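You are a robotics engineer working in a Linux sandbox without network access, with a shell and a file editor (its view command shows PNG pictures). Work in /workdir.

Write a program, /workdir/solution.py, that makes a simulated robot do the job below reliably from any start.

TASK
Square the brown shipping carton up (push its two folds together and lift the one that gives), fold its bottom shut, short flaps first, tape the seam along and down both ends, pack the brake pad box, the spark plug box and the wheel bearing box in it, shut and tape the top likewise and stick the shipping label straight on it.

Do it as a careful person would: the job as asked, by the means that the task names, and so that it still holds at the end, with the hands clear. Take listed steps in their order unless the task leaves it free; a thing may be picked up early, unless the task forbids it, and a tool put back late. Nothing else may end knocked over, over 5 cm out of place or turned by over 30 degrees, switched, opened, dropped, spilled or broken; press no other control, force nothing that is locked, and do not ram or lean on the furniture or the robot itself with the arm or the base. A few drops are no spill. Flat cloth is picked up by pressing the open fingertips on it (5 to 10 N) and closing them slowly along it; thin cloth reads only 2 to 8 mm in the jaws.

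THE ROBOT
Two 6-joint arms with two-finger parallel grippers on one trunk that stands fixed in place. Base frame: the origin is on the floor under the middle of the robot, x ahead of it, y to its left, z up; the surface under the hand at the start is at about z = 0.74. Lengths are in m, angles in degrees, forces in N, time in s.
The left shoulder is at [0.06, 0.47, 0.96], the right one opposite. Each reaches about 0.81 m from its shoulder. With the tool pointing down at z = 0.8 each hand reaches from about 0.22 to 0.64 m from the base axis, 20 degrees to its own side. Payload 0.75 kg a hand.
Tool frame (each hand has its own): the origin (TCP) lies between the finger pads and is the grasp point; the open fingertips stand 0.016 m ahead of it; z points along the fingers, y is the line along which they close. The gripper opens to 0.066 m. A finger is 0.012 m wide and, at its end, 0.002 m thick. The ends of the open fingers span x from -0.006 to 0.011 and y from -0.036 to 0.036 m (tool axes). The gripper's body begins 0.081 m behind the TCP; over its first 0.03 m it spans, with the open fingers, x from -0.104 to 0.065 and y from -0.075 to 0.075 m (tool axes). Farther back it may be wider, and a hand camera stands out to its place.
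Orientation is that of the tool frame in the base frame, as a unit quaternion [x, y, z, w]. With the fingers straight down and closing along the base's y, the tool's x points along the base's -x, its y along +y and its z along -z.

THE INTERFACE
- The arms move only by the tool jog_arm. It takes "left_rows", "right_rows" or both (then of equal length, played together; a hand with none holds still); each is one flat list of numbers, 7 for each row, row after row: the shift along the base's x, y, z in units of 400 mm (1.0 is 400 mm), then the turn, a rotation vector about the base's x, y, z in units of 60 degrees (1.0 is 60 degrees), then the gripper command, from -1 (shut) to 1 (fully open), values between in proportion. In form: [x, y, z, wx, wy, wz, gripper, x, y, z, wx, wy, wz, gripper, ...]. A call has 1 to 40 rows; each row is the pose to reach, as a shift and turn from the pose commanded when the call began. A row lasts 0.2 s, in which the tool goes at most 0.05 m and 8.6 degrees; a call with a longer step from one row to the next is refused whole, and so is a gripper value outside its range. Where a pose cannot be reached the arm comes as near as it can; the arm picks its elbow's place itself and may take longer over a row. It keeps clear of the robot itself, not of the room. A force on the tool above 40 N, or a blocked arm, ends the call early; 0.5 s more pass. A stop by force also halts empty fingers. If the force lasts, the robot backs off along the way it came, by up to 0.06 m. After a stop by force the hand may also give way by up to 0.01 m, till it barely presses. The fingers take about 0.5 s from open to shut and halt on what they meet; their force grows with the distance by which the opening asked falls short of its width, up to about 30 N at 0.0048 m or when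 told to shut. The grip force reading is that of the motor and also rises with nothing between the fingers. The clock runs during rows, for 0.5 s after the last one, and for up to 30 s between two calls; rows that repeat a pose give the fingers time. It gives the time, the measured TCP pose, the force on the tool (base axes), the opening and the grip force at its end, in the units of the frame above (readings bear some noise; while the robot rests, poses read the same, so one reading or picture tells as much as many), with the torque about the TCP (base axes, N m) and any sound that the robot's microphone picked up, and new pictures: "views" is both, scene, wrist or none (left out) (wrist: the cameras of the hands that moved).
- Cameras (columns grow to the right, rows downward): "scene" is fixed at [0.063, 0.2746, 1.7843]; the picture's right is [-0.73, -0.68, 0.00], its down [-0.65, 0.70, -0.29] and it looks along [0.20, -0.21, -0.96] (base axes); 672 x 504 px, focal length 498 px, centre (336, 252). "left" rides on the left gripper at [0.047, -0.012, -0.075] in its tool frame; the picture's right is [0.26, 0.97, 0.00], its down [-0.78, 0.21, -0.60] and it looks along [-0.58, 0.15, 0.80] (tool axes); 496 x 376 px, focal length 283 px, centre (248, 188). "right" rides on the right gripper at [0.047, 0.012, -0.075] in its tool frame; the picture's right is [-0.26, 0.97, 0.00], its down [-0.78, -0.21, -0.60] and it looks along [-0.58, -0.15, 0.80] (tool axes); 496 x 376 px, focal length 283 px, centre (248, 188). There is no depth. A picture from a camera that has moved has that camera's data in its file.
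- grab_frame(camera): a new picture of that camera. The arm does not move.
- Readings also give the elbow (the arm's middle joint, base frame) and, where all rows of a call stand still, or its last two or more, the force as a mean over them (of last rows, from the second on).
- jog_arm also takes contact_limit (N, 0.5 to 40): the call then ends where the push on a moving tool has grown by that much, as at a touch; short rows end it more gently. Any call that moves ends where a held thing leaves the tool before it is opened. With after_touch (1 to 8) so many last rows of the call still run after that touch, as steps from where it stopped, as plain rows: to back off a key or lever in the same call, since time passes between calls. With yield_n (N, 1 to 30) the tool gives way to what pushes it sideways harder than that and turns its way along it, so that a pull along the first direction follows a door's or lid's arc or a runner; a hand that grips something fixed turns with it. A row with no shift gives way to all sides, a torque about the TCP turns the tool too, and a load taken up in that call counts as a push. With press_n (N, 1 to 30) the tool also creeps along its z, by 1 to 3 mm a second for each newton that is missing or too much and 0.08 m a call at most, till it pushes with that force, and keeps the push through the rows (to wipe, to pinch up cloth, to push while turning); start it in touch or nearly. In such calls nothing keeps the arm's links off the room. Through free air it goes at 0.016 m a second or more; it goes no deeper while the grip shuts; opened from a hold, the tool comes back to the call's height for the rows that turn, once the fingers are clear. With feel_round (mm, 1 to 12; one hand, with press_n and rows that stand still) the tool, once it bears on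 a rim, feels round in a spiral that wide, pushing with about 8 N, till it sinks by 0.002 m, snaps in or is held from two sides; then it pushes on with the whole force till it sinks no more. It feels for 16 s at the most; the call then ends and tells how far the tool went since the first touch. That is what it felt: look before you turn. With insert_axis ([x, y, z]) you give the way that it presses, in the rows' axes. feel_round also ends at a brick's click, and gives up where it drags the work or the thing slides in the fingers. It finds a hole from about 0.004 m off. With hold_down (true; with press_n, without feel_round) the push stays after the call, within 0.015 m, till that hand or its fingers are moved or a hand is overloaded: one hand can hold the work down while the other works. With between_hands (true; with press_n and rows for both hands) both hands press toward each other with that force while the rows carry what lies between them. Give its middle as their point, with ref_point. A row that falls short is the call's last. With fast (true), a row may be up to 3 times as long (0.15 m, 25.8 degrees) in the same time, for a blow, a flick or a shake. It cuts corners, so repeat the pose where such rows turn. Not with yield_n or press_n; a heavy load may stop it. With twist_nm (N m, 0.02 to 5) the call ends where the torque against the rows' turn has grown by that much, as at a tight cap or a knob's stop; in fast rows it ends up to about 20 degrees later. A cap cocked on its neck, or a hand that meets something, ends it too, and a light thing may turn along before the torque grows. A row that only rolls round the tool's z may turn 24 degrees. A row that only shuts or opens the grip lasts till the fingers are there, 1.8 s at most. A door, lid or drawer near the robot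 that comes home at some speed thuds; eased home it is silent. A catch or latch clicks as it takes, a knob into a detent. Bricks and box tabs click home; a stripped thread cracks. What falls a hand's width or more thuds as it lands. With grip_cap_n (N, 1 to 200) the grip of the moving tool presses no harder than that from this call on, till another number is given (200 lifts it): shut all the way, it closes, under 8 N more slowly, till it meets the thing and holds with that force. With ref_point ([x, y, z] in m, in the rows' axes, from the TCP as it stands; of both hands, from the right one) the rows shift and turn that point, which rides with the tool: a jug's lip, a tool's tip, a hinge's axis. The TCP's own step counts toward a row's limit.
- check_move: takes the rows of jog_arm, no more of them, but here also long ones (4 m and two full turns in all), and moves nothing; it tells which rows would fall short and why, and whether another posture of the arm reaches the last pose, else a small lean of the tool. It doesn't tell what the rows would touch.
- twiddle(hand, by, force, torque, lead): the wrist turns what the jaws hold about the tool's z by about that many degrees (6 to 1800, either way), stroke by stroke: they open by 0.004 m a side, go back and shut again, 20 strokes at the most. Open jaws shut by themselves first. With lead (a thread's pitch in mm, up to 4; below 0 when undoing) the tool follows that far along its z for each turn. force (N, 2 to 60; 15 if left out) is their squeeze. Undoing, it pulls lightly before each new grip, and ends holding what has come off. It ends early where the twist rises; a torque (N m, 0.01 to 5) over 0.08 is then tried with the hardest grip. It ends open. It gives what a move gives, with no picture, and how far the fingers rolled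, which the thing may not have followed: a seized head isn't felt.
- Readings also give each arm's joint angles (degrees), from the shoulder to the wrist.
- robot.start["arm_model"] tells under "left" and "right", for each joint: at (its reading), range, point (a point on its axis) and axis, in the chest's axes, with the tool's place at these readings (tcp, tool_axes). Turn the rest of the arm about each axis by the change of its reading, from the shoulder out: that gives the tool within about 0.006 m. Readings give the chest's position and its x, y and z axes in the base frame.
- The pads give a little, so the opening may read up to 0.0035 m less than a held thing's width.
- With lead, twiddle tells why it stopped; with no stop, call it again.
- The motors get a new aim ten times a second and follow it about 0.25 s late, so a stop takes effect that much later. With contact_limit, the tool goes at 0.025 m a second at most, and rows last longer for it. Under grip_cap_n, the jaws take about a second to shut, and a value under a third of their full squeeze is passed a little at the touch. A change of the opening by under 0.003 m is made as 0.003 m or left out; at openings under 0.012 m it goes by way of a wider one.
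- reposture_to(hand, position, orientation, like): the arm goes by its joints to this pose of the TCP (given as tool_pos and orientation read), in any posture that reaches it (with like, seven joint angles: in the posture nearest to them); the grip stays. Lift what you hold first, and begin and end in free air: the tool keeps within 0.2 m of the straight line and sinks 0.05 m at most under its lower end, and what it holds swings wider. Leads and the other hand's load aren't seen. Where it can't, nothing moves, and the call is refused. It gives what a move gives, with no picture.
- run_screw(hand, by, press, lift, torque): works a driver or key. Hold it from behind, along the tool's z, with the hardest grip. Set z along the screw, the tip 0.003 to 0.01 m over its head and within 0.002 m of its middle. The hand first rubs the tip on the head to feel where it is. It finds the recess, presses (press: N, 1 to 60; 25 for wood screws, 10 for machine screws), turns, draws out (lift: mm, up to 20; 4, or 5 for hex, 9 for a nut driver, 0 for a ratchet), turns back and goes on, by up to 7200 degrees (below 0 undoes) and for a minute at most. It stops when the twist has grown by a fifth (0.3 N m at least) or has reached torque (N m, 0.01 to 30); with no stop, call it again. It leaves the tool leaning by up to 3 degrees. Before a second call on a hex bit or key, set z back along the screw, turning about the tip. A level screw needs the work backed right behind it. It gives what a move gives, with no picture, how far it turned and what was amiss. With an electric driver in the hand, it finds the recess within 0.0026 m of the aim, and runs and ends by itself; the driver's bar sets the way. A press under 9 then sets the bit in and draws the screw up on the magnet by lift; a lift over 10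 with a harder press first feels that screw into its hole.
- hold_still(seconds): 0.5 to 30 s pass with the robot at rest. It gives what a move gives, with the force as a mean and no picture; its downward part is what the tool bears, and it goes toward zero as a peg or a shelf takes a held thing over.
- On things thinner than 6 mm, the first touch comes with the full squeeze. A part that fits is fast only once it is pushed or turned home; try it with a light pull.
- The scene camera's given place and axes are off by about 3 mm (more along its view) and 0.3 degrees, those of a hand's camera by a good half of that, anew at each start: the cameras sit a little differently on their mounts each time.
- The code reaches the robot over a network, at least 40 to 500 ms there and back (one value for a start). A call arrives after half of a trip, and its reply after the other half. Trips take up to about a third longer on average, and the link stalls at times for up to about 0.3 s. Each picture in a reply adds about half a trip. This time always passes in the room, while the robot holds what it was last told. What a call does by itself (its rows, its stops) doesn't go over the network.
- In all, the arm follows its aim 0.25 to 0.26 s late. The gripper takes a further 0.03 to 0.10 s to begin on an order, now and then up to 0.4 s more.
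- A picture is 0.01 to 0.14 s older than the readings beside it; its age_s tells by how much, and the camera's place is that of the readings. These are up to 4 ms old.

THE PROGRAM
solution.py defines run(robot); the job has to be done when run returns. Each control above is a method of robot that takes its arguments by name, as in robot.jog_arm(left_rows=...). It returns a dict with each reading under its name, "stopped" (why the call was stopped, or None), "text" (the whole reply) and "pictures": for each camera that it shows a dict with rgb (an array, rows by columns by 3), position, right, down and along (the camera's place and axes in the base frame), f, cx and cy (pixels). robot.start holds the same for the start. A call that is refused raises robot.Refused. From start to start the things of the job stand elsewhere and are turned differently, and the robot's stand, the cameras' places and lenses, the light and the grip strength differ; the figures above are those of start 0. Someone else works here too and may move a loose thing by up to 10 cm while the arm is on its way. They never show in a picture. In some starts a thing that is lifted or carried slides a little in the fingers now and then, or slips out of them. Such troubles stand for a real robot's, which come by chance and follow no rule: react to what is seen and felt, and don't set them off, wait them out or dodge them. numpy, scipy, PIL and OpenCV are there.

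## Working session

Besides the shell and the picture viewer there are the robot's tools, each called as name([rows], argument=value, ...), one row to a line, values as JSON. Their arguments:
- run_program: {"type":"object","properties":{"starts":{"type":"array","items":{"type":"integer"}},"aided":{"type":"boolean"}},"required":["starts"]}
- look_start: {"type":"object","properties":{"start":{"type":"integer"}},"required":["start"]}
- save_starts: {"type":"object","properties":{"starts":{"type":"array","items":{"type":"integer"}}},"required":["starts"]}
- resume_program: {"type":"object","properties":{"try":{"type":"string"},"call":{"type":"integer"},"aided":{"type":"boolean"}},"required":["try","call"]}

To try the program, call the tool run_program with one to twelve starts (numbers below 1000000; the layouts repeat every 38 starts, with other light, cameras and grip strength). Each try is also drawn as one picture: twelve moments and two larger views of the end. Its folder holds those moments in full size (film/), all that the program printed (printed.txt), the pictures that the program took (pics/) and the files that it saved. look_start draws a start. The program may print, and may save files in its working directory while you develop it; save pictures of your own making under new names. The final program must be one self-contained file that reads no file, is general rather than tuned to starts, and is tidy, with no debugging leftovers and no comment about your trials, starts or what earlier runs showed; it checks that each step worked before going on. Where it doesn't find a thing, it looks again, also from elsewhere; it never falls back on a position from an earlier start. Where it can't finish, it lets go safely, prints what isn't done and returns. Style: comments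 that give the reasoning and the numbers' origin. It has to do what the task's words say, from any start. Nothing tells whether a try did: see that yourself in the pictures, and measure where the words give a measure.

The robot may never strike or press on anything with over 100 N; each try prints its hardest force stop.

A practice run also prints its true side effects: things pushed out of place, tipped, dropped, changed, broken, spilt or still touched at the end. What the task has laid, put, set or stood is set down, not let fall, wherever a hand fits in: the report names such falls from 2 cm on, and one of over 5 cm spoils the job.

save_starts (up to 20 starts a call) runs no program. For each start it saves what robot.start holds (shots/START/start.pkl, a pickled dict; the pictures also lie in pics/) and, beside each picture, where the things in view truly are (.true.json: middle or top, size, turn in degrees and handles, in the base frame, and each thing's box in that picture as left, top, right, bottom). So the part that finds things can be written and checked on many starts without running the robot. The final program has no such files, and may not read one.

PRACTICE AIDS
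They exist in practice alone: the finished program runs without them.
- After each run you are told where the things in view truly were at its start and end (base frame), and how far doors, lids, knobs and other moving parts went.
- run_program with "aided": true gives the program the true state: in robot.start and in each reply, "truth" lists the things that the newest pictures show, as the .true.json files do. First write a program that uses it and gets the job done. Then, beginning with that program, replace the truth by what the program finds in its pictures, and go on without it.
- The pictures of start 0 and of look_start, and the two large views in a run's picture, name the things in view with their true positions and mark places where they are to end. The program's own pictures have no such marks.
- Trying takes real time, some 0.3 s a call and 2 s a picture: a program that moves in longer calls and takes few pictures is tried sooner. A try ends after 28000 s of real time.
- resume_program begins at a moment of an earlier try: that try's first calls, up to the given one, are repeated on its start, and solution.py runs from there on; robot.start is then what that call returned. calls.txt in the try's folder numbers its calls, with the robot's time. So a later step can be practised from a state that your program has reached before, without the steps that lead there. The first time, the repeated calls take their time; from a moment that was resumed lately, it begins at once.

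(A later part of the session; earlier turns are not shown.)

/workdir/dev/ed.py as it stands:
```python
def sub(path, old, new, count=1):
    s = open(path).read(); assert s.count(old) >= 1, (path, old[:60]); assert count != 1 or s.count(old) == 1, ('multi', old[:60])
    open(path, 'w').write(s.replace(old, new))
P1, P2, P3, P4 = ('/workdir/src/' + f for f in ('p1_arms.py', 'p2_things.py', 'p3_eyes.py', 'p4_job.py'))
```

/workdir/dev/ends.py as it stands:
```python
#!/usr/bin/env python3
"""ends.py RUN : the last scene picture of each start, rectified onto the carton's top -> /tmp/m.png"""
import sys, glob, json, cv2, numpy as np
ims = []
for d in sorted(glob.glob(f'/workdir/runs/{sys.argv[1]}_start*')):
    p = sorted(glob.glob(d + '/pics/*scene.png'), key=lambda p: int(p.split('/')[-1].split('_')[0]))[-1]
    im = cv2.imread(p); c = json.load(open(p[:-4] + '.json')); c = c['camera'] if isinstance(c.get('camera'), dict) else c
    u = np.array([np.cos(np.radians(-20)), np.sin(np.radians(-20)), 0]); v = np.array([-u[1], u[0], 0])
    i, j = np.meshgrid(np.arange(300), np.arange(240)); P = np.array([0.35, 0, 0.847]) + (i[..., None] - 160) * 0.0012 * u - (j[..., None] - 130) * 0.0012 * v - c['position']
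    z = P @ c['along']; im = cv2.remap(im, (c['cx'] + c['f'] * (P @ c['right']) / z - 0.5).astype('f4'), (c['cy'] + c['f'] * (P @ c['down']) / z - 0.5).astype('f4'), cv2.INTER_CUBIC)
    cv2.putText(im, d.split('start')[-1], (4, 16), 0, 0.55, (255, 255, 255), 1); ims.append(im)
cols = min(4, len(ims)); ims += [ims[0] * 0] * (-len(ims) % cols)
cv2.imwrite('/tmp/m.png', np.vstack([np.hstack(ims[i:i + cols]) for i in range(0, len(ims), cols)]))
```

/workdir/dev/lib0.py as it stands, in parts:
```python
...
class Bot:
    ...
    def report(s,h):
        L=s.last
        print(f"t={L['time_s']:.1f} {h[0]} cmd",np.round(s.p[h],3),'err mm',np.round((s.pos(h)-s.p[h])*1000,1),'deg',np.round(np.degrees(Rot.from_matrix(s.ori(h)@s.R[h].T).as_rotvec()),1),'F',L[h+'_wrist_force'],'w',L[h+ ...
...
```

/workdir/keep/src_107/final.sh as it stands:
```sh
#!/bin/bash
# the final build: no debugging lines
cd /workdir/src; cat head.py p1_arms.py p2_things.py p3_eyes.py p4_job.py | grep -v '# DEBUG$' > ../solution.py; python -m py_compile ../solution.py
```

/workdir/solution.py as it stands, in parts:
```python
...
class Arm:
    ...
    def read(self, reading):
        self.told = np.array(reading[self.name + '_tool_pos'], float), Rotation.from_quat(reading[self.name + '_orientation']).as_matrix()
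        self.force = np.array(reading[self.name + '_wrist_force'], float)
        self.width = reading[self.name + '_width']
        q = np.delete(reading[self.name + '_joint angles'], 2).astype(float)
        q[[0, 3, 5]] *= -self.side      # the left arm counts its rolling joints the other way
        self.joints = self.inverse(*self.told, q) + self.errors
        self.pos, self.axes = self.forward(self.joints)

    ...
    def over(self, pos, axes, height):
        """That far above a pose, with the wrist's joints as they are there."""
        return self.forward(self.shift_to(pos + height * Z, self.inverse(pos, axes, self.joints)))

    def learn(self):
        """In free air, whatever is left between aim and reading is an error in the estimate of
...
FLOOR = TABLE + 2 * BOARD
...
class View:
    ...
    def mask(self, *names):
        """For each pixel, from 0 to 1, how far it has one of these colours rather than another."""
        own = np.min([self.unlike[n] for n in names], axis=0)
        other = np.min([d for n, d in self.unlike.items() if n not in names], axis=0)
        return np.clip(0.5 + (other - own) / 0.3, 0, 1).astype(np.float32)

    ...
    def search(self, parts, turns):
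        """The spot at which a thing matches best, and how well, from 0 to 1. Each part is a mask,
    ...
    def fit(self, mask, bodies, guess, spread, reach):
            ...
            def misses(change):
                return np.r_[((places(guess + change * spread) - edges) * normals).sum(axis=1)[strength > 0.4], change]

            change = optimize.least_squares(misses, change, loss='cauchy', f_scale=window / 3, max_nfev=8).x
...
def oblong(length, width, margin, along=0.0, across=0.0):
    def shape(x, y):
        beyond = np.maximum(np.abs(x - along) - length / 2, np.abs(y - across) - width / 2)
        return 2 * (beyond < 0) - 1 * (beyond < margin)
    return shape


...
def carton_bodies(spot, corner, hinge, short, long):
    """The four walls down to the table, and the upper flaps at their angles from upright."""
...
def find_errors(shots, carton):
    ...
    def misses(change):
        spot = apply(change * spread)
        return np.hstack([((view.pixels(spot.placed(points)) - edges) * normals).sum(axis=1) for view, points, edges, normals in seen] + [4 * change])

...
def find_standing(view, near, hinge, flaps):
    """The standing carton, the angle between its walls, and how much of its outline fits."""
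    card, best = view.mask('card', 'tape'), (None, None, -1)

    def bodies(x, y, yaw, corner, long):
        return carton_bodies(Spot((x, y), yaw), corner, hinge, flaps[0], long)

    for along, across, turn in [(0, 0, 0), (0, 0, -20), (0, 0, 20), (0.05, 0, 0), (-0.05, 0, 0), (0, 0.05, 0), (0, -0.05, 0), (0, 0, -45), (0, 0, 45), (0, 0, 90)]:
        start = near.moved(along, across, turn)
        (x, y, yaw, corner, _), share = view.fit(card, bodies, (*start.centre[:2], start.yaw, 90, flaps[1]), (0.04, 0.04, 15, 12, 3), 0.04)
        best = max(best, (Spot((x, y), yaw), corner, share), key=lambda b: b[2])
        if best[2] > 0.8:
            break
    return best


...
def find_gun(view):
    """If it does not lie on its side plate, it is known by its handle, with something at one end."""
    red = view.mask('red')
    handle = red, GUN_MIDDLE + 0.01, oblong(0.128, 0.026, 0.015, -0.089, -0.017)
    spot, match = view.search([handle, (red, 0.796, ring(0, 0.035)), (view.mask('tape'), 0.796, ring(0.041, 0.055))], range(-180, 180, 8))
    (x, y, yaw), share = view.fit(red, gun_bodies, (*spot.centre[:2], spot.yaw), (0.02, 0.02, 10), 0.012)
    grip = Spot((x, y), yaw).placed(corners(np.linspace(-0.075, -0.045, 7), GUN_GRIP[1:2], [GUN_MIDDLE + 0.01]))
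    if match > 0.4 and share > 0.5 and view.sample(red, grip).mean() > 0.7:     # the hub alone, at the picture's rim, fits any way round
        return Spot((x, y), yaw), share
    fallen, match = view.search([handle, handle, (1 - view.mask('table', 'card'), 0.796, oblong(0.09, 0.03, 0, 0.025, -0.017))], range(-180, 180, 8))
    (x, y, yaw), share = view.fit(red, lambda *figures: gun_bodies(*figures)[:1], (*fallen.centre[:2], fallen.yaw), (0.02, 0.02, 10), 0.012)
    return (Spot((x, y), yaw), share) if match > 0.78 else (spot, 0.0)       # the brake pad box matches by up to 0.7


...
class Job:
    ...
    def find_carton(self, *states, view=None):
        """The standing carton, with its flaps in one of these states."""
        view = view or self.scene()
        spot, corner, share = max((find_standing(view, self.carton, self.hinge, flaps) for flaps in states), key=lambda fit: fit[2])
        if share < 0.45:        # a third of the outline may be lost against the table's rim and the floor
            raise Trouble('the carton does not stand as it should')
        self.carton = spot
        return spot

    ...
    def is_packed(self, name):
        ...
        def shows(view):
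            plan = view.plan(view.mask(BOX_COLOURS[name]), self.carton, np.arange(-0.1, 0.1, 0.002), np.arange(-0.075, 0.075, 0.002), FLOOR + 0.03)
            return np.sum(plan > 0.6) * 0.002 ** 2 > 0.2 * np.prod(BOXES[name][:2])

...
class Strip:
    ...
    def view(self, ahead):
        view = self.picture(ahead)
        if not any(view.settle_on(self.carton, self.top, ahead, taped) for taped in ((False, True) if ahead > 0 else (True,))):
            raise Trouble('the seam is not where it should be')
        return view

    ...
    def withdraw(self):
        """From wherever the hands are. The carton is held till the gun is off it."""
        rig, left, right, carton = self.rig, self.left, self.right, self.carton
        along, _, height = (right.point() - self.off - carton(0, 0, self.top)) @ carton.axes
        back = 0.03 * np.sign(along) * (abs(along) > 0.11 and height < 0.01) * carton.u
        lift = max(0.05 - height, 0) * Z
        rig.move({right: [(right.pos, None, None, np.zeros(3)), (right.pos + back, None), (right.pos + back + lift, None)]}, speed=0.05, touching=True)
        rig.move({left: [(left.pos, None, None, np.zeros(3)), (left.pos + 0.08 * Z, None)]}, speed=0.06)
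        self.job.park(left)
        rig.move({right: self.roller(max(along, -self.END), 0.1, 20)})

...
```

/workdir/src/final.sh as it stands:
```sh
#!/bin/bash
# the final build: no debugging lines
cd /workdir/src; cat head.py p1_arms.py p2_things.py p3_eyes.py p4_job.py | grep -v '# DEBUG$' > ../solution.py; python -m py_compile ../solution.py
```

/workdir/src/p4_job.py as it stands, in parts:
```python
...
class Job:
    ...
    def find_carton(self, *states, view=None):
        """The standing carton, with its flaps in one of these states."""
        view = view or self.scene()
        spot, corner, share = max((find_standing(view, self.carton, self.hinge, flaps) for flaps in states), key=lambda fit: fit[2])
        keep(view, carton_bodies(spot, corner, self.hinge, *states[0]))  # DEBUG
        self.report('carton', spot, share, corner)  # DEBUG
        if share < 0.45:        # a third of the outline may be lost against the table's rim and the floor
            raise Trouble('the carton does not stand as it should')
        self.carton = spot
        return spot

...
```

```bash
cd /workdir && python - <<'E'
exec(open('/workdir/dev/ed.py').read())
sub(P2, """height * Z

    def __repr__(self):  # DEBUG""", """height * Z
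    def __repr__(self):  # DEBUG""")
sub(P1, "'_wrist_force'], float)\n", "'_wrist_force'], float)  # DEBUG\n")
sub(P4, "spot, corner, share = max((find_standing", "spot, _, share = max((find_standing")
sub(P4, "carton_bodies(spot, corner, self.hinge, *states[0]))  # DEBUG", "carton_bodies(spot, _, self.hinge, *states[0]))  # DEBUG")
sub(P4, "self.report('carton', spot, share, corner)", "self.report('carton', spot, share, _)")
sub(P3, ".sum(axis=1) for view, points, edges, normals in seen] + [4 * change])", ".sum(axis=1)\n                          for view, points, edges, normals in seen] + [4 * change])")
sub(P3, "(0, 0.05, 0), (0, -0.05, 0), (0, 0, -45), (0, 0, 45), (0, 0, 90)]:", "(0, 0.05, 0), (0, -0.05, 0),\n                                (0, 0, -45), (0, 0, 45), (0, 0, 90)]:")
sub(P3, "    fallen, match = view.search([handle, handle, (1 - view.mask('table', 'card'), 0.796, oblong(0.09, 0.03, 0, 0.025, -0.017))], range(-180, 180, 8))",
        "    head = 1 - view.mask('table', 'card'), 0.796, oblong(0.09, 0.03, 0, 0.025, -0.017)\n    fallen, match = view.search([handle, handle, head], range(-180, 180, 8))")
sub(P4, "self.carton, np.arange(-0.1, 0.1, 0.002), np.arange(-0.075, 0.075, 0.002), FLOOR + 0.03)", "self.carton,\n                             np.arange(-0.1, 0.1, 0.002), np.arange(-0.075, 0.075, 0.002), FLOOR + 0.03)")
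sub(P4, "(right.pos + back + lift, None)]}, speed=0.05, touching=True)", "(right.pos + back + lift, None)]},\n                 speed=0.05, touching=True)")
E
src/final.sh && cp solution.py keep/final_116.py && rm -rf keep/src_116 && cp -r src keep/src_116; df -h /workdir | tail -1
```

```text
/dev/vda        252G  8.1G   74G  10% /
```

run_program(starts=[1042,1043,1044,1045,1046,1047,1048,1049,1050,1051,1052,1053])

```text
start 1042: the program ran to its end; ended at 1329 s after 586 calls; force stops 0; side effects: none; picture: runs/116_start1042/film.png
truly, at the start (base frame, m): brake pad box middle [0.445, 0.274, 0.755], turned -155.0 degrees; brown shipping carton inside top [0.387, -0.012, 0.828], turned -70.0 degrees; spark plug box middle [0.351, 0.333, 0.752], turned -84.0 degrees; wheel bearing box middle [0.328, -0.313, 0.752], turned -68.0 degrees; shipping label middle [0.563, 0.283, 0.815], turned -114.0 degrees; label feeder middle [0.587, 0.273, 0.777], turned -114.0 degrees; brown shipping carton left bottom flap middle [0.332, 0.005, 0.749], turned to 0.0 degrees (shut 90.0, open 0.0); brown shipping carton front bottom flap middle [0.34, -0.029, 0.742], turned to 0.0 degrees (shut 90.0, open 0.0); brown shipping carton left wall middle [0.417, 0.036, 0.749], turned to 2.0 degrees (shut 90.0, open 0.0); brown shipping carton back bottom flap middle [0.398, -0.189, 0.752], turned to 0.0 degrees (shut 90.0, open 0.0); brown shipping carton left top flap middle [0.501, 0.066, 0.749], turned to 0.0 degrees (shut 90.0, open 0.0); brown shipping carton back wall middle [0.486, -0.157, 0.752], turned to 178.0 degrees (shut 90.0, open 0.0); brown shipping carton front top flap middle [0.517, 0.035, 0.742], turned to 0.0 degrees (shut 90.0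, open 0.0); brown shipping carton back top flap middle [0.575, -0.125, 0.752], turned to 0.0 degrees (shut 90.0, open 0.0)
truly, at the end (base frame, m): shipping label middle [0.365, 0.034, 0.845], turned -109.0 degrees
truly, parts that move: brown shipping carton left bottom flap turns from 90 (shut) to 0 (open) degrees: 0 at the start, 0 to 154.1 on the way, 89.7 at the end; brown shipping carton front bottom flap turns from 90 (shut) to 0 (open) degrees: 0 at the start, -4 to 90.4 on the way, 90 at the end; brown shipping carton left wall turns from 90 (shut) to 0 (open) degrees: 2 at the start, 2 to 135 on the way, 87.8 at the end; brown shipping carton back bottom flap turns from 90 (shut) to 0 (open) degrees: 0 at the start, -2.8 to 90.4 on the way, 90 at the end; brown shipping carton left top flap turns from 90 (shut) to 0 (open) degrees: 0 at the start, 0 to 156 on the way, 95.2 at the end; brown shipping carton back wall turns from 90 (shut) to 0 (open) degrees: 178 at the start, 45 to 178 on the way, 92.2 at the end; brown shipping carton front top flap turns from 90 (shut) to 0 (open) degrees: 0 at the start, -1 to 90.4 on the way, 90.3 at the end; brown shipping carton back top flap turns from 90 (shut) to 0 (open) degrees: 0 at the start, -0.5 to 90.4 on the way, 90.3 at the end
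All done.

start 1043: the program ran to its end; ended at 1475 s after 585 calls; force stops 0; side effects: none; picture: runs/116_start1043/film.png
truly, at the start (base frame, m): brown shipping carton middle [0.472, 0.14, 0.742], turned -108.0 degrees; brake pad box middle [0.321, 0.48, 0.755], turned -113.0 degrees; brown shipping carton inside top [0.43, 0.153, 0.828], turned -108.0 degrees; spark plug box middle [0.288, 0.285, 0.752], turned 179.0 degrees; wheel bearing box middle [0.324, -0.16, 0.752], turned -89.0 degrees; shipping label middle [0.542, 0.401, 0.815], turned -62.0 degrees; brown shipping carton back bottom flap middle [0.331, 0.006, 0.752], turned to 0.0 degrees (shut 90.0, open 0.0); brown shipping carton back wall middle [0.421, -0.022, 0.752], turned to 178.0 degrees (shut 90.0, open 0.0); brown shipping carton front bottom flap middle [0.383, 0.168, 0.742], turned to 0.0 degrees (shut 90.0, open 0.0); brown shipping carton left bottom flap middle [0.397, 0.2, 0.749], turned to 0.0 degrees (shut 90.0, open 0.0); brown shipping carton back top flap middle [0.51, -0.05, 0.752], turned to 0.0 degrees (shut 90.0, open 0.0); brown shipping carton left wall middle [0.483, 0.173, 0.749], turned to 2.0 degrees (shut 90.0, open 0.0); label feeder middle [0.565, 0.413, 0.777], turned -62.0 degrees; brown shipping carton front top flap middle [0.562, 0.111, 0.742], turned to 0.0 degrees (shut 90.0, open 0.0); brown shipping carton left top flap middle [0.569, 0.146, 0.749], turned to 0.0 degrees (shut 90.0, open 0.0); red tape gun middle [0.471, -0.281, 0.769], turned 4.0 degrees
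truly, at the end (base frame, m): shipping label middle [0.377, 0.037, 0.845], turned -110.0 degrees
truly, parts that move: brown shipping carton back bottom flap turns from 90 (shut) to 0 (open) degrees: 0 at the start, -1.5 to 90.4 on the way, 90 at the end; brown shipping carton back wall turns from 90 (shut) to 0 (open) degrees: 178 at the start, 45 to 178 on the way, 92.2 at the end; brown shipping carton front bottom flap turns from 90 (shut) to 0 (open) degrees: 0 at the start, -1.5 to 90.4 on the way, 90 at the end; brown shipping carton left bottom flap turns from 90 (shut) to 0 (open) degrees: 0 at the start, 0 to 154.9 on the way, 89.7 at the end; brown shipping carton back top flap turns from 90 (shut) to 0 (open) degrees: 0 at the start, -0.2 to 90.4 on the way, 90.3 at the end; brown shipping carton left wall turns from 90 (shut) to 0 (open) degrees: 2 at the start, 2 to 135 on the way, 87.8 at the end; brown shipping carton front top flap turns from 90 (shut) to 0 (open) degrees: 0 at the start, -3.5 to 90.4 on the way, 90.3 at the end; brown shipping carton left top flap turns from 90 (shut) to 0 (open) degrees: 0 at the start, 0 to 153.4 on the way, 93.6 at the end
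All done.

start 1044: the program ran to its end; ended at 1398 s after 536 calls; force stops 0; side effects: none; picture: runs/116_start1044/film.png
truly, at the start (base frame, m): brown shipping carton middle [0.358, 0.105, 0.742], turned -90.0 degrees; brake pad box middle [0.309, 0.423, 0.755], turned 10.0 degrees; brown shipping carton inside top [0.313, 0.105, 0.828], turned -90.0 degrees; spark plug box middle [0.343, 0.31, 0.752], turned -13.0 degrees; wheel bearing box middle [0.223, -0.29, 0.752], turned -84.0 degrees; shipping label middle [0.443, 0.355, 0.815], turned -90.0 degrees; brown shipping carton front bottom flap middle [0.264, 0.105, 0.742], turned to 0.0 degrees (shut 90.0, open 0.0); brown shipping carton back bottom flap middle [0.264, -0.065, 0.752], turned to 0.0 degrees (shut 90.0, open 0.0); brown shipping carton left bottom flap middle [0.268, 0.14, 0.749], turned to 0.0 degrees (shut 90.0, open 0.0); brown shipping carton back wall middle [0.358, -0.065, 0.752], turned to 178.0 degrees (shut 90.0, open 0.0); brown shipping carton left wall middle [0.358, 0.14, 0.749], turned to 2.0 degrees (shut 90.0, open 0.0); brown shipping carton front top flap middle [0.452, 0.105, 0.742], turned to 0.0 degrees (shut 90.0, open 0.0); brown shipping carton left top flap middle [0.448, 0.14, 0.749], turned to 0.0 degrees (shut 90.0, open 0.0); brown shipping carton back top flap middle [0.452, -0.065, 0.752], turned to 0.0 degrees (shut 90.0, open 0.0); label feeder middle [0.469, 0.355, 0.777], turned -90.0 degrees; red tape gun middle [0.382, -0.331, 0.769], turned 10.0 degrees
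truly, at the end (base frame, m): shipping label middle [0.362, 0.027, 0.845], turned -110.0 degrees; label feeder middle [0.469, 0.355, 0.777], turned -90.0 degrees; red tape gun middle [0.401, -0.329, 0.769], turned 10.0 degrees
truly, parts that move: brown shipping carton front bottom flap turns from 90 (shut) to 0 (open) degrees: 0 at the start, -2.2 to 90.4 on the way, 90 at the end; brown shipping carton back bottom flap turns from 90 (shut) to 0 (open) degrees: 0 at the start, -1.5 to 90.4 on the way, 90 at the end; brown shipping carton left bottom flap turns from 90 (shut) to 0 (open) degrees: 0 at the start, 0 to 153.6 on the way, 89.7 at the end; brown shipping carton back wall turns from 90 (shut) to 0 (open) degrees: 178 at the start, 45 to 178 on the way, 92.2 at the end; brown shipping carton left wall turns from 90 (shut) to 0 (open) degrees: 2 at the start, 2 to 135 on the way, 87.8 at the end; brown shipping carton front top flap turns from 90 (shut) to 0 (open) degrees: 0 at the start, -3.9 to 90.4 on the way, 90.3 at the end; brown shipping carton left top flap turns from 90 (shut) to 0 (open) degrees: 0 at the start, 0 to 154.9 on the way, 94.6 at the end; brown shipping carton back top flap turns from 90 (shut) to 0 (open) degrees: 0 at the start, -0.2 to 90.4 on the way, 90.3 at the end
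All done.

start 1045: the program ran to its end; ended at 1347 s after 553 calls; force stops 0; side effects: none; picture: runs/116_start1045/film.png
truly, at the start (base frame, m): brown shipping carton middle [0.472, 0.061, 0.742], turned -95.0 degrees; brake pad box middle [0.472, 0.379, 0.755], turned 12.0 degrees; brown shipping carton inside top [0.427, 0.065, 0.828], turned -95.0 degrees; spark plug box middle [0.432, 0.237, 0.752], turned 8.0 degrees; wheel bearing box middle [0.352, -0.304, 0.752], turned -72.0 degrees; shipping label middle [0.637, 0.376, 0.815], turned -71.0 degrees; brown shipping carton back bottom flap middle [0.365, -0.101, 0.752], turned to 0.0 degrees (shut 90.0, open 0.0); brown shipping carton front bottom flap middle [0.378, 0.069, 0.742], turned to 0.0 degrees (shut 90.0, open 0.0); brown shipping carton back wall middle [0.458, -0.108, 0.752], turned to 178.0 degrees (shut 90.0, open 0.0); brown shipping carton left bottom flap middle [0.385, 0.103, 0.749], turned to 0.0 degrees (shut 90.0, open 0.0); brown shipping carton left wall middle [0.475, 0.096, 0.749], turned to 2.0 degrees (shut 90.0, open 0.0); brown shipping carton back top flap middle [0.552, -0.116, 0.752], turned to 0.0 degrees (shut 90.0, open 0.0); brown shipping carton front top flap middle [0.565, 0.053, 0.742], turned to 0.0 degrees (shut 90.0, open 0.0); brown shipping carton left top flap middle [0.564, 0.089, 0.749], turned to 0.0 degrees (shut 90.0, open 0.0); red tape gun middle [0.577, -0.31, 0.769], turned 22.0 degrees
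truly, at the end (base frame, m): brown shipping carton middle [0.381, -0.09, 0.792], turned 162.0 degrees; shipping label middle [0.418, 0.033, 0.845], turned -108.0 degrees
truly, parts that move: brown shipping carton back bottom flap turns from 90 (shut) to 0 (open) degrees: 0 at the start, -0.9 to 90.4 on the way, 90 at the end; brown shipping carton front bottom flap turns from 90 (shut) to 0 (open) degrees: 0 at the start, -1.8 to 90.4 on the way, 90 at the end; brown shipping carton back wall turns from 90 (shut) to 0 (open) degrees: 178 at the start, 45 to 178 on the way, 92.2 at the end; brown shipping carton left bottom flap turns from 90 (shut) to 0 (open) degrees: 0 at the start, 0 to 154.3 on the way, 89.7 at the end; brown shipping carton left wall turns from 90 (shut) to 0 (open) degrees: 2 at the start, 2 to 135 on the way, 87.8 at the end; brown shipping carton back top flap turns from 90 (shut) to 0 (open) degrees: 0 at the start, -0.4 to 90.4 on the way, 90.3 at the end; brown shipping carton front top flap turns from 90 (shut) to 0 (open) degrees: 0 at the start, -3.6 to 90.4 on the way, 90.3 at the end; brown shipping carton left top flap turns from 90 (shut) to 0 (open) degrees: 0 at the start, 0 to 153.5 on the way, 93.7 at the end
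Trying to pack the brake pad box: stopped in row 4 (left hand): the held thing left the tool; the commanded pose is now the measured one.
All done.

start 1046: the program ran to its end; ended at 1337 s after 576 calls; force stops 0; side effects: none; picture: runs/116_start1046/film.png
truly, at the start (base frame, m): brown shipping carton middle [0.474, -0.029, 0.742], turned -77.0 degrees; brake pad box middle [0.362, 0.223, 0.755], turned 146.0 degrees; brown shipping carton inside top [0.431, -0.039, 0.828], turned -77.0 degrees; spark plug box middle [0.251, 0.296, 0.752], turned -73.0 degrees; wheel bearing box middle [0.273, -0.246, 0.752], turned -63.0 degrees; shipping label middle [0.525, 0.264, 0.815], turned -67.0 degrees; brown shipping carton left bottom flap middle [0.379, -0.015, 0.749], turned to 0.0 degrees (shut 90.0, open 0.0); brown shipping carton front bottom flap middle [0.383, -0.05, 0.742], turned to 0.0 degrees (shut 90.0, open 0.0); brown shipping carton left wall middle [0.467, 0.005, 0.749], turned to 2.0 degrees (shut 90.0, open 0.0); brown shipping carton back bottom flap middle [0.42, -0.216, 0.752], turned to 0.0 degrees (shut 90.0, open 0.0); label feeder middle [0.549, 0.274, 0.777], turned -67.0 degrees; brown shipping carton left top flap middle [0.554, 0.025, 0.749], turned to 0.0 degrees (shut 90.0, open 0.0); brown shipping carton back wall middle [0.512, -0.195, 0.752], turned to 178.0 degrees (shut 90.0, open 0.0); brown shipping carton front top flap middle [0.566, -0.009, 0.742], turned to 0.0 degrees (shut 90.0, open 0.0)
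truly, at the end (base frame, m): brown shipping carton middle [0.348, -0.08, 0.792], turned 159.0 degrees; shipping label middle [0.364, 0.04, 0.845], turned -111.0 degrees; red tape gun middle [0.449, -0.443, 0.769], turned 13.0 degrees
truly, parts that move: brown shipping carton left bottom flap turns from 90 (shut) to 0 (open) degrees: 0 at the start, 0 to 153.3 on the way, 89.8 at the end; brown shipping carton front bottom flap turns from 90 (shut) to 0 (open) degrees: 0 at the start, -7.5 to 90.4 on the way, 90 at the end; brown shipping carton left wall turns from 90 (shut) to 0 (open) degrees: 2 at the start, 2 to 135 on the way, 87.8 at the end; brown shipping carton back bottom flap turns from 90 (shut) to 0 (open) degrees: 0 at the start, -4.2 to 90.4 on the way, 90 at the end; brown shipping carton left top flap turns from 90 (shut) to 0 (open) degrees: 0 at the start, 0 to 154.3 on the way, 94.1 at the end; brown shipping carton back wall turns from 90 (shut) to 0 (open) degrees: 178 at the start, 45 to 178 on the way, 92.2 at the end; brown shipping carton front top flap turns from 90 (shut) to 0 (open) degrees: 0 at the start, -2.3 to 90.4 on the way, 90.2 at the end; brown shipping carton back top flap turns from 90 (shut) to 0 (open) degrees: 0 at the start, -1.3 to 90.4 on the way, 90.3 at the end
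Trying to pack the spark plug box: the hand missed the box.
All done.

start 1047: the program ran to its end; ended at 1348 s after 573 calls; force stops 0; side effects: none; picture: runs/116_start1047/film.png
truly, at the start (base frame, m): brake pad box middle [0.36, 0.42, 0.755], turned 90.0 degrees; brown shipping carton inside top [0.313, 0.105, 0.828], turned -90.0 degrees; spark plug box middle [0.242, 0.338, 0.752], turned -104.0 degrees; wheel bearing box middle [0.223, -0.29, 0.752], turned -84.0 degrees; shipping label middle [0.443, 0.355, 0.815], turned -90.0 degrees; label feeder middle [0.469, 0.355, 0.777], turned -90.0 degrees; brown shipping carton back bottom flap middle [0.264, -0.065, 0.752], turned to 0.0 degrees (shut 90.0, open 0.0); brown shipping carton back wall middle [0.358, -0.065, 0.752], turned to 178.0 degrees (shut 90.0, open 0.0); brown shipping carton front bottom flap middle [0.264, 0.105, 0.742], turned to 0.0 degrees (shut 90.0, open 0.0); brown shipping carton left bottom flap middle [0.268, 0.14, 0.749], turned to 0.0 degrees (shut 90.0, open 0.0); brown shipping carton back top flap middle [0.452, -0.065, 0.752], turned to 0.0 degrees (shut 90.0, open 0.0); brown shipping carton left wall middle [0.358, 0.14, 0.749], turned to 2.0 degrees (shut 90.0, open 0.0); brown shipping carton front top flap middle [0.452, 0.105, 0.742], turned to 0.0 degrees (shut 90.0, open 0.0); brown shipping carton left top flap middle [0.448, 0.14, 0.749], turned to 0.0 degrees (shut 90.0, open 0.0); red tape gun middle [0.382, -0.331, 0.769], turned 10.0 degrees
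truly, at the end (base frame, m): shipping label middle [0.365, 0.025, 0.845], turned -107.0 degrees; label feeder middle [0.469, 0.355, 0.777], turned -90.0 degrees; red tape gun middle [0.412, -0.329, 0.769], turned 9.0 degrees
truly, parts that move: brown shipping carton back bottom flap turns from 90 (shut) to 0 (open) degrees: 0 at the start, -1.8 to 90.4 on the way, 90 at the end; brown shipping carton back wall turns from 90 (shut) to 0 (open) degrees: 178 at the start, 45 to 178 on the way, 92.2 at the end; brown shipping carton front bottom flap turns from 90 (shut) to 0 (open) degrees: 0 at the start, -3.4 to 90.4 on the way, 90 at the end; brown shipping carton left bottom flap turns from 90 (shut) to 0 (open) degrees: 0 at the start, 0 to 153.8 on the way, 89.7 at the end; brown shipping carton back top flap turns from 90 (shut) to 0 (open) degrees: 0 at the start, -0.7 to 90.4 on the way, 90.3 at the end; brown shipping carton left wall turns from 90 (shut) to 0 (open) degrees: 2 at the start, 2 to 135 on the way, 87.8 at the end; brown shipping carton front top flap turns from 90 (shut) to 0 (open) degrees: 0 at the start, -2.9 to 90.4 on the way, 90.3 at the end; brown shipping carton left top flap turns from 90 (shut) to 0 (open) degrees: 0 at the start, 0 to 154.2 on the way, 94.1 at the end
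All done.

start 1048: the program ran to its end; ended at 1469 s after 572 calls; force stops 0; side effects: none; picture: runs/116_start1048/film.png
truly, at the start (base frame, m): brown shipping carton middle [0.458, 0.155, 0.742], turned -90.0 degrees; brake pad box middle [0.438, 0.341, 0.755], turned -96.0 degrees; brown shipping carton inside top [0.413, 0.155, 0.828], turned -90.0 degrees; spark plug box middle [0.368, 0.483, 0.752], turned -90.0 degrees; wheel bearing box middle [0.323, -0.24, 0.752], turned -84.0 degrees; shipping label middle [0.543, 0.405, 0.815], turned -90.0 degrees; brown shipping carton back bottom flap middle [0.364, -0.015, 0.752], turned to 0.0 degrees (shut 90.0, open 0.0); brown shipping carton back wall middle [0.458, -0.015, 0.752], turned to 178.0 degrees (shut 90.0, open 0.0); brown shipping carton left bottom flap middle [0.368, 0.19, 0.749], turned to 0.0 degrees (shut 90.0, open 0.0); brown shipping carton front bottom flap middle [0.364, 0.155, 0.742], turned to 0.0 degrees (shut 90.0, open 0.0); brown shipping carton left wall middle [0.458, 0.19, 0.749], turned to 2.0 degrees (shut 90.0, open 0.0); label feeder middle [0.569, 0.405, 0.777], turned -90.0 degrees; brown shipping carton back top flap middle [0.552, -0.015, 0.752], turned to 0.0 degrees (shut 90.0, open 0.0); brown shipping carton left top flap middle [0.548, 0.19, 0.749], turned to 0.0 degrees (shut 90.0, open 0.0); brown shipping carton front top flap middle [0.552, 0.155, 0.742], turned to 0.0 degrees (shut 90.0, open 0.0); red tape gun middle [0.482, -0.281, 0.769], turned 10.0 degrees
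truly, at the end (base frame, m): brown shipping carton middle [0.333, -0.103, 0.792], turned 161.0 degrees; shipping label middle [0.371, 0.021, 0.845], turned -109.0 degrees
truly, parts that move: brown shipping carton back bottom flap turns from 90 (shut) to 0 (open) degrees: 0 at the start, -3.7 to 90.4 on the way, 90 at the end; brown shipping carton back wall turns from 90 (shut) to 0 (open) degrees: 178 at the start, 45 to 178 on the way, 92.2 at the end; brown shipping carton left bottom flap turns from 90 (shut) to 0 (open) degrees: 0 at the start, 0 to 153.4 on the way, 89.7 at the end; brown shipping carton front bottom flap turns from 90 (shut) to 0 (open) degrees: 0 at the start, -5 to 90.4 on the way, 90 at the end; brown shipping carton left wall turns from 90 (shut) to 0 (open) degrees: 2 at the start, 2 to 135 on the way, 87.8 at the end; brown shipping carton back top flap turns from 90 (shut) to 0 (open) degrees: 0 at the start, -1.7 to 90.4 on the way, 90.2 at the end; brown shipping carton left top flap turns from 90 (shut) to 0 (open) degrees: 0 at the start, 0 to 154.8 on the way, 94.5 at the end; brown shipping carton front top flap turns from 90 (shut) to 0 (open) degrees: 0 at the start, -3.1 to 90.4 on the way, 90.3 at the end
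All done.

start 1049: the program ran to its end; ended at 1309 s after 585 calls; force stops 0; side effects: none; picture: runs/116_start1049/film.png
truly, at the start (base frame, m): brown shipping carton middle [0.455, 0.179, 0.742], turned -88.0 degrees; brake pad box middle [0.374, 0.517, 0.755], turned -30.0 degrees; brown shipping carton inside top [0.41, 0.177, 0.828], turned -88.0 degrees; spark plug box middle [0.336, 0.357, 0.752], turned 19.0 degrees; wheel bearing box middle [0.256, -0.19, 0.752], turned -78.0 degrees; shipping label middle [0.585, 0.374, 0.815], turned -83.0 degrees; brown shipping carton back bottom flap middle [0.366, 0.006, 0.752], turned to 0.0 degrees (shut 90.0, open 0.0); brown shipping carton back wall middle [0.46, 0.009, 0.752], turned to 178.0 degrees (shut 90.0, open 0.0); brown shipping carton front bottom flap middle [0.361, 0.176, 0.742], turned to 0.0 degrees (shut 90.0, open 0.0); brown shipping carton left bottom flap middle [0.364, 0.211, 0.749], turned to 0.0 degrees (shut 90.0, open 0.0); brown shipping carton left wall middle [0.454, 0.214, 0.749], turned to 2.0 degrees (shut 90.0, open 0.0); brown shipping carton back top flap middle [0.554, 0.012, 0.752], turned to 0.0 degrees (shut 90.0, open 0.0); brown shipping carton front top flap middle [0.548, 0.182, 0.742], turned to 0.0 degrees (shut 90.0, open 0.0); brown shipping carton left top flap middle [0.543, 0.217, 0.749], turned to 0.0 degrees (shut 90.0, open 0.0); label feeder middle [0.611, 0.377, 0.777], turned -83.0 degrees; red tape gun middle [0.475, -0.306, 0.769], turned 31.0 degrees
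truly, at the end (base frame, m): brown shipping carton middle [0.336, -0.087, 0.792], turned 162.0 degrees; shipping label middle [0.37, 0.036, 0.845], turned -109.0 degrees
truly, parts that move: brown shipping carton back bottom flap turns from 90 (shut) to 0 (open) degrees: 0 at the start, -3.1 to 90.4 on the way, 90 at the end; brown shipping carton back wall turns from 90 (shut) to 0 (open) degrees: 178 at the start, 45 to 178 on the way, 92.2 at the end; brown shipping carton front bottom flap turns from 90 (shut) to 0 (open) degrees: 0 at the start, -4.7 to 90.4 on the way, 90 at the end; brown shipping carton left bottom flap turns from 90 (shut) to 0 (open) degrees: 0 at the start, 0 to 153.4 on the way, 89.7 at the end; brown shipping carton left wall turns from 90 (shut) to 0 (open) degrees: 2 at the start, 2 to 135 on the way, 87.8 at the end; brown shipping carton back top flap turns from 90 (shut) to 0 (open) degrees: 0 at the start, -0.8 to 90.3 on the way, 90.3 at the end; brown shipping carton front top flap turns from 90 (shut) to 0 (open) degrees: 0 at the start, -0.9 to 90.4 on the way, 90.3 at the end; brown shipping carton left top flap turns from 90 (shut) to 0 (open) degrees: 0 at the start, 0 to 153.8 on the way, 93.8 at the end
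Trying to pack the brake pad box: stopped in row 7 (left hand): the force on the tool changed by as much as was asked; the commanded pose now lies on the row's line, as far along as the tool got.
All done.

start 1050: the program ran to its end; ended at 1417 s after 597 calls; force stops 0; side effects: none; picture: runs/116_start1050/film.png
truly, at the start (base frame, m): brown shipping carton middle [0.364, -0.064, 0.742], turned -65.0 degrees; brake pad box middle [0.404, 0.178, 0.755], turned -24.0 degrees; brown shipping carton inside top [0.323, -0.083, 0.828], turned -65.0 degrees; spark plug box middle [0.26, 0.211, 0.752], turned 111.0 degrees; wheel bearing box middle [0.306, -0.443, 0.752], turned -63.0 degrees; shipping label middle [0.436, 0.317, 0.815], turned -64.0 degrees; brown shipping carton back bottom flap middle [0.349, -0.258, 0.752], turned to 0.0 degrees (shut 90.0, open 0.0); brown shipping carton front bottom flap middle [0.279, -0.103, 0.742], turned to 0.0 degrees (shut 90.0, open 0.0); brown shipping carton left bottom flap middle [0.268, -0.07, 0.749], turned to 0.0 degrees (shut 90.0, open 0.0); brown shipping carton left top flap middle [0.431, 0.005, 0.749], turned to 0.0 degrees (shut 90.0, open 0.0); brown shipping carton left wall middle [0.349, -0.032, 0.749], turned to 2.0 degrees (shut 90.0, open 0.0); brown shipping carton back wall middle [0.435, -0.219, 0.752], turned to 178.0 degrees (shut 90.0, open 0.0); label feeder middle [0.459, 0.328, 0.777], turned -64.0 degrees; brown shipping carton front top flap middle [0.449, -0.025, 0.742], turned to 0.0 degrees (shut 90.0, open 0.0); brown shipping carton back top flap middle [0.52, -0.18, 0.752], turned to 0.0 degrees (shut 90.0, open 0.0); red tape gun middle [0.404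, -0.448, 0.769], turned 16.0 degrees
truly, at the end (base frame, m): brown shipping carton middle [0.332, -0.081, 0.792], turned 161.0 degrees; shipping label middle [0.368, 0.044, 0.845], turned -109.0 degrees; red tape gun middle [0.411, -0.446, 0.769], turned 17.0 degrees; label feeder middle [0.459, 0.328, 0.777], turned -64.0 degrees
truly, parts that move: brown shipping carton back bottom flap turns from 90 (shut) to 0 (open) degrees: 0 at the start, -3.3 to 90.4 on the way, 90 at the end; brown shipping carton front bottom flap turns from 90 (shut) to 0 (open) degrees: 0 at the start, -4.8 to 90.4 on the way, 90 at the end; brown shipping carton left bottom flap turns from 90 (shut) to 0 (open) degrees: 0 at the start, 0 to 153.8 on the way, 89.7 at the end; brown shipping carton left top flap turns from 90 (shut) to 0 (open) degrees: 0 at the start, 0 to 154.1 on the way, 94 at the end; brown shipping carton left wall turns from 90 (shut) to 0 (open) degrees: 2 at the start, 2 to 135 on the way, 87.7 at the end; brown shipping carton back wall turns from 90 (shut) to 0 (open) degrees: 178 at the start, 45 to 178 on the way, 92.3 at the end; brown shipping carton front top flap turns from 90 (shut) to 0 (open) degrees: 0 at the start, -0.8 to 90.4 on the way, 90.3 at the end; brown shipping carton back top flap turns from 90 (shut) to 0 (open) degrees: 0 at the start, -0.8 to 90.4 on the way, 90.3 at the end
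Trying to square the carton up: a hand does not get to its place.
All done.

start 1051: the program ran to its end; ended at 1238 s after 564 calls; force stops 0; side effects: none; picture: runs/116_start1051/film.png
truly, at the start (base frame, m): brown shipping carton middle [0.42, 0.035, 0.742], turned -98.0 degrees; brake pad box middle [0.332, 0.333, 0.755], turned 6.0 degrees; brown shipping carton inside top [0.375, 0.041, 0.828], turned -98.0 degrees; spark plug box middle [0.4, 0.223, 0.752], turned 23.0 degrees; wheel bearing box middle [0.317, -0.336, 0.752], turned -114.0 degrees; shipping label middle [0.547, 0.285, 0.815], turned -53.0 degrees; brown shipping carton back bottom flap middle [0.304, -0.121, 0.752], turned to 0.0 degrees (shut 90.0, open 0.0); label feeder middle [0.568, 0.3, 0.777], turned -53.0 degrees; brown shipping carton back wall middle [0.397, -0.133, 0.752], turned to 178.0 degrees (shut 90.0, open 0.0); brown shipping carton front bottom flap middle [0.327, 0.047, 0.742], turned to 0.0 degrees (shut 90.0, open 0.0); brown shipping carton left bottom flap middle [0.335, 0.082, 0.749], turned to 0.0 degrees (shut 90.0, open 0.0); brown shipping carton left wall middle [0.424, 0.07, 0.749], turned to 2.0 degrees (shut 90.0, open 0.0); brown shipping carton back top flap middle [0.49, -0.146, 0.752], turned to 0.0 degrees (shut 90.0, open 0.0); brown shipping carton left top flap middle [0.513, 0.058, 0.749], turned to 0.0 degrees (shut 90.0, open 0.0); brown shipping carton front top flap middle [0.513, 0.023, 0.742], turned to 0.0 degrees (shut 90.0, open 0.0)
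truly, at the end (base frame, m): brown shipping carton middle [0.335, -0.083, 0.792], turned 162.0 degrees; shipping label middle [0.373, 0.042, 0.845], turned -109.0 degrees
truly, parts that move: brown shipping carton back bottom flap turns from 90 (shut) to 0 (open) degrees: 0 at the start, -1.9 to 90.4 on the way, 90 at the end; brown shipping carton back wall turns from 90 (shut) to 0 (open) degrees: 178 at the start, 45 to 178 on the way, 92.2 at the end; brown shipping carton front bottom flap turns from 90 (shut) to 0 (open) degrees: 0 at the start, -3.4 to 90.4 on the way, 90 at the end; brown shipping carton left bottom flap turns from 90 (shut) to 0 (open) degrees: 0 at the start, 0 to 155 on the way, 89.8 at the end; brown shipping carton left wall turns from 90 (shut) to 0 (open) degrees: 2 at the start, 2 to 135 on the way, 87.8 at the end; brown shipping carton back top flap turns from 90 (shut) to 0 (open) degrees: 0 at the start, -0.1 to 90.4 on the way, 90.3 at the end; brown shipping carton left top flap turns from 90 (shut) to 0 (open) degrees: 0 at the start, 0 to 153.8 on the way, 93.8 at the end; brown shipping carton front top flap turns from 90 (shut) to 0 (open) degrees: 0 at the start, -5 to 90.4 on the way, 90.2 at the end
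All done.

start 1052: the program ran to its end; ended at 1512 s after 559 calls; force stops 0; side effects: none; picture: runs/116_start1052/film.png
truly, at the start (base frame, m): brown shipping carton middle [0.408, 0.155, 0.742], turned -90.0 degrees; brake pad box middle [0.367, 0.402, 0.755], turned -174.0 degrees; brown shipping carton inside top [0.363, 0.155, 0.828], turned -90.0 degrees; spark plug box middle [0.273, 0.38, 0.752], turned -94.0 degrees; wheel bearing box middle [0.273, -0.24, 0.752], turned -84.0 degrees; shipping label middle [0.493, 0.405, 0.815], turned -90.0 degrees; brown shipping carton back bottom flap middle [0.314, -0.015, 0.752], turned to 0.0 degrees (shut 90.0, open 0.0); brown shipping carton front bottom flap middle [0.314, 0.155, 0.742], turned to 0.0 degrees (shut 90.0, open 0.0); brown shipping carton back wall middle [0.408, -0.015, 0.752], turned to 178.0 degrees (shut 90.0, open 0.0); brown shipping carton left bottom flap middle [0.318, 0.19, 0.749], turned to 0.0 degrees (shut 90.0, open 0.0); brown shipping carton left wall middle [0.408, 0.19, 0.749], turned to 2.0 degrees (shut 90.0, open 0.0); brown shipping carton back top flap middle [0.502, -0.015, 0.752], turned to 0.0 degrees (shut 90.0, open 0.0); brown shipping carton front top flap middle [0.502, 0.155, 0.742], turned to 0.0 degrees (shut 90.0, open 0.0); brown shipping carton left top flap middle [0.498, 0.19, 0.749], turned to 0.0 degrees (shut 90.0, open 0.0); label feeder middle [0.519, 0.405, 0.777], turned -90.0 degrees; red tape gun middle [0.432, -0.281, 0.769], turned 10.0 degrees
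truly, at the end (base frame, m): brown shipping carton middle [0.316, -0.083, 0.792], turned 164.0 degrees; shipping label middle [0.343, 0.043, 0.845], turned -107.0 degrees; label feeder middle [0.519, 0.405, 0.777], turned -90.0 degrees
truly, parts that move: brown shipping carton back bottom flap turns from 90 (shut) to 0 (open) degrees: 0 at the start, -1.5 to 90.4 on the way, 90 at the end; brown shipping carton front bottom flap turns from 90 (shut) to 0 (open) degrees: 0 at the start, -2.2 to 90.4 on the way, 90 at the end; brown shipping carton back wall turns from 90 (shut) to 0 (open) degrees: 178 at the start, 45 to 178 on the way, 92.3 at the end; brown shipping carton left bottom flap turns from 90 (shut) to 0 (open) degrees: 0 at the start, 0 to 153.8 on the way, 89.7 at the end; brown shipping carton left wall turns from 90 (shut) to 0 (open) degrees: 2 at the start, 2 to 135 on the way, 87.7 at the end; brown shipping carton back top flap turns from 90 (shut) to 0 (open) degrees: 0 at the start, -1.1 to 90.4 on the way, 90.3 at the end; brown shipping carton front top flap turns from 90 (shut) to 0 (open) degrees: 0 at the start, -4.6 to 90.4 on the way, 90.2 at the end; brown shipping carton left top flap turns from 90 (shut) to 0 (open) degrees: 0 at the start, 0 to 154.1 on the way, 93.9 at the end
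Trying to let go: stopped in row 8 (right hand): the held thing left the tool; the commanded pose is now the measured one.
All done.

start 1053: the program ran to its end; ended at 1336 s after 553 calls; force stops 0; side effects: none; picture: runs/116_start1053/film.png
truly, at the start (base frame, m): brake pad box middle [0.324, 0.36, 0.755], turned -13.0 degrees; brown shipping carton inside top [0.363, 0.055, 0.828], turned -90.0 degrees; spark plug box middle [0.276, 0.241, 0.752], turned -120.0 degrees; wheel bearing box middle [0.273, -0.34, 0.752], turned -84.0 degrees; shipping label middle [0.493, 0.305, 0.815], turned -90.0 degrees; label feeder middle [0.519, 0.305, 0.777], turned -90.0 degrees; brown shipping carton back bottom flap middle [0.314, -0.115, 0.752], turned to 0.0 degrees (shut 90.0, open 0.0); brown shipping carton front bottom flap middle [0.314, 0.055, 0.742], turned to 0.0 degrees (shut 90.0, open 0.0); brown shipping carton left bottom flap middle [0.318, 0.09, 0.749], turned to 0.0 degrees (shut 90.0, open 0.0); brown shipping carton back wall middle [0.408, -0.115, 0.752], turned to 178.0 degrees (shut 90.0, open 0.0); brown shipping carton left wall middle [0.408, 0.09, 0.749], turned to 2.0 degrees (shut 90.0, open 0.0); brown shipping carton left top flap middle [0.498, 0.09, 0.749], turned to 0.0 degrees (shut 90.0, open 0.0); brown shipping carton back top flap middle [0.502, -0.115, 0.752], turned to 0.0 degrees (shut 90.0, open 0.0); brown shipping carton front top flap middle [0.502, 0.055, 0.742], turned to 0.0 degrees (shut 90.0, open 0.0)
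truly, at the end (base frame, m): shipping label middle [0.369, 0.033, 0.845], turned -108.0 degrees; red tape gun middle [0.439, -0.382, 0.769], turned 9.0 degrees
truly, parts that move: brown shipping carton back bottom flap turns from 90 (shut) to 0 (open) degrees: 0 at the start, -2.3 to 90.4 on the way, 90 at the end; brown shipping carton front bottom flap turns from 90 (shut) to 0 (open) degrees: 0 at the start, -3.4 to 90.4 on the way, 90 at the end; brown shipping carton left bottom flap turns from 90 (shut) to 0 (open) degrees: 0 at the start, 0 to 154.7 on the way, 89.7 at the end; brown shipping carton back wall turns from 90 (shut) to 0 (open) degrees: 178 at the start, 45 to 178 on the way, 92.3 at the end; brown shipping carton left wall turns from 90 (shut) to 0 (open) degrees: 2 at the start, 2 to 135 on the way, 87.8 at the end; brown shipping carton left top flap turns from 90 (shut) to 0 (open) degrees: 0 at the start, 0 to 154.6 on the way, 94.3 at the end; brown shipping carton back top flap turns from 90 (shut) to 0 (open) degrees: 0 at the start, -0.8 to 90.4 on the way, 90.3 at the end; brown shipping carton front top flap turns from 90 (shut) to 0 (open) degrees: 0 at the start, -3 to 90.4 on the way, 90.3 at the end
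Trying to pack the spark plug box: it is not where it was seen.
All done.
```

```bash
cd /workdir; python dev/tapes.py 116 && cp /tmp/m.png /tmp/m1.png && python dev/ends.py 116; cat dev/tapes.py | head -30
```

```text
#!/usr/bin/env python3
"""tapes.py RUN [starts] : the seam after each taping (bottom, top), rectified -> /tmp/m.png"""
import sys, glob, json, cv2, numpy as np, types
S = types.ModuleType('S'); exec(open('/workdir/keep/final_107.py').read(), S.__dict__)
def load(p):
    c = json.load(open(p[:-4] + '.json')); c = c['camera'] if isinstance(c.get('camera'), dict) else c
    return {**c, 'rgb': cv2.imread(p)[..., ::-1].copy()}
def one(d):
    P = sorted(glob.glob(d + '/pics/*.png'), key=lambda p: int(p.split('/')[-1].split('_')[0])); k = [p.split('_')[-1][0] for p in P]; out = []
    for i in range(20, len(P)):
        if k[i] == 's' and k[i - 1] == 'l' and k[i - 2] == 'l':
            c = load(P[i]); v = S.View(c)
            (spot, _, share), h = max(((S.find_standing(v, S.Spot((0.35, 0), -21), h, S.SHUT), h) for h in ([S.BOTTOM_UP] if not out else [S.BOTTOM_UP, S.UPRIGHT])), key=lambda f: f[0][2])
            a, b = np.meshgrid(np.arange(310), np.arange(84)); Q = spot(0, 0, h + 0.004) + (a[..., None] - 170) * 0.001 * spot.u - (b[..., None] - 46) * 0.001 * spot.v
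            px = v.pixels(Q).astype('f4'); im = cv2.remap(c['rgb'][..., ::-1].copy(), px[..., 0], px[..., 1], cv2.INTER_CUBIC)
            cv2.putText(im, d.split('start')[-1] + ' ' + P[i].split('/')[-1][:3] + (' bottom' if h == S.BOTTOM_UP else ' top'), (64, 13), 0, 0.45, (255, 255, 255), 1); out.append(im)
    return out
if __name__ == '__main__':
    from multiprocessing import Pool
    D = [d for d in sorted(glob.glob(f'/workdir/runs/{sys.argv[1]}_start*')) if len(sys.argv) < 3 or d.split('start')[-1] in sys.argv[2:]]
    ims = sum(Pool(6).map(one, D), []); cols = min(4, len(ims)); ims += [ims[0] * 0] * (-len(ims) % cols)
    cv2.imwrite('/tmp/m.png', np.vstack([np.hstack(ims[i:i + cols]) for i in range(0, len(ims), cols)]))
```

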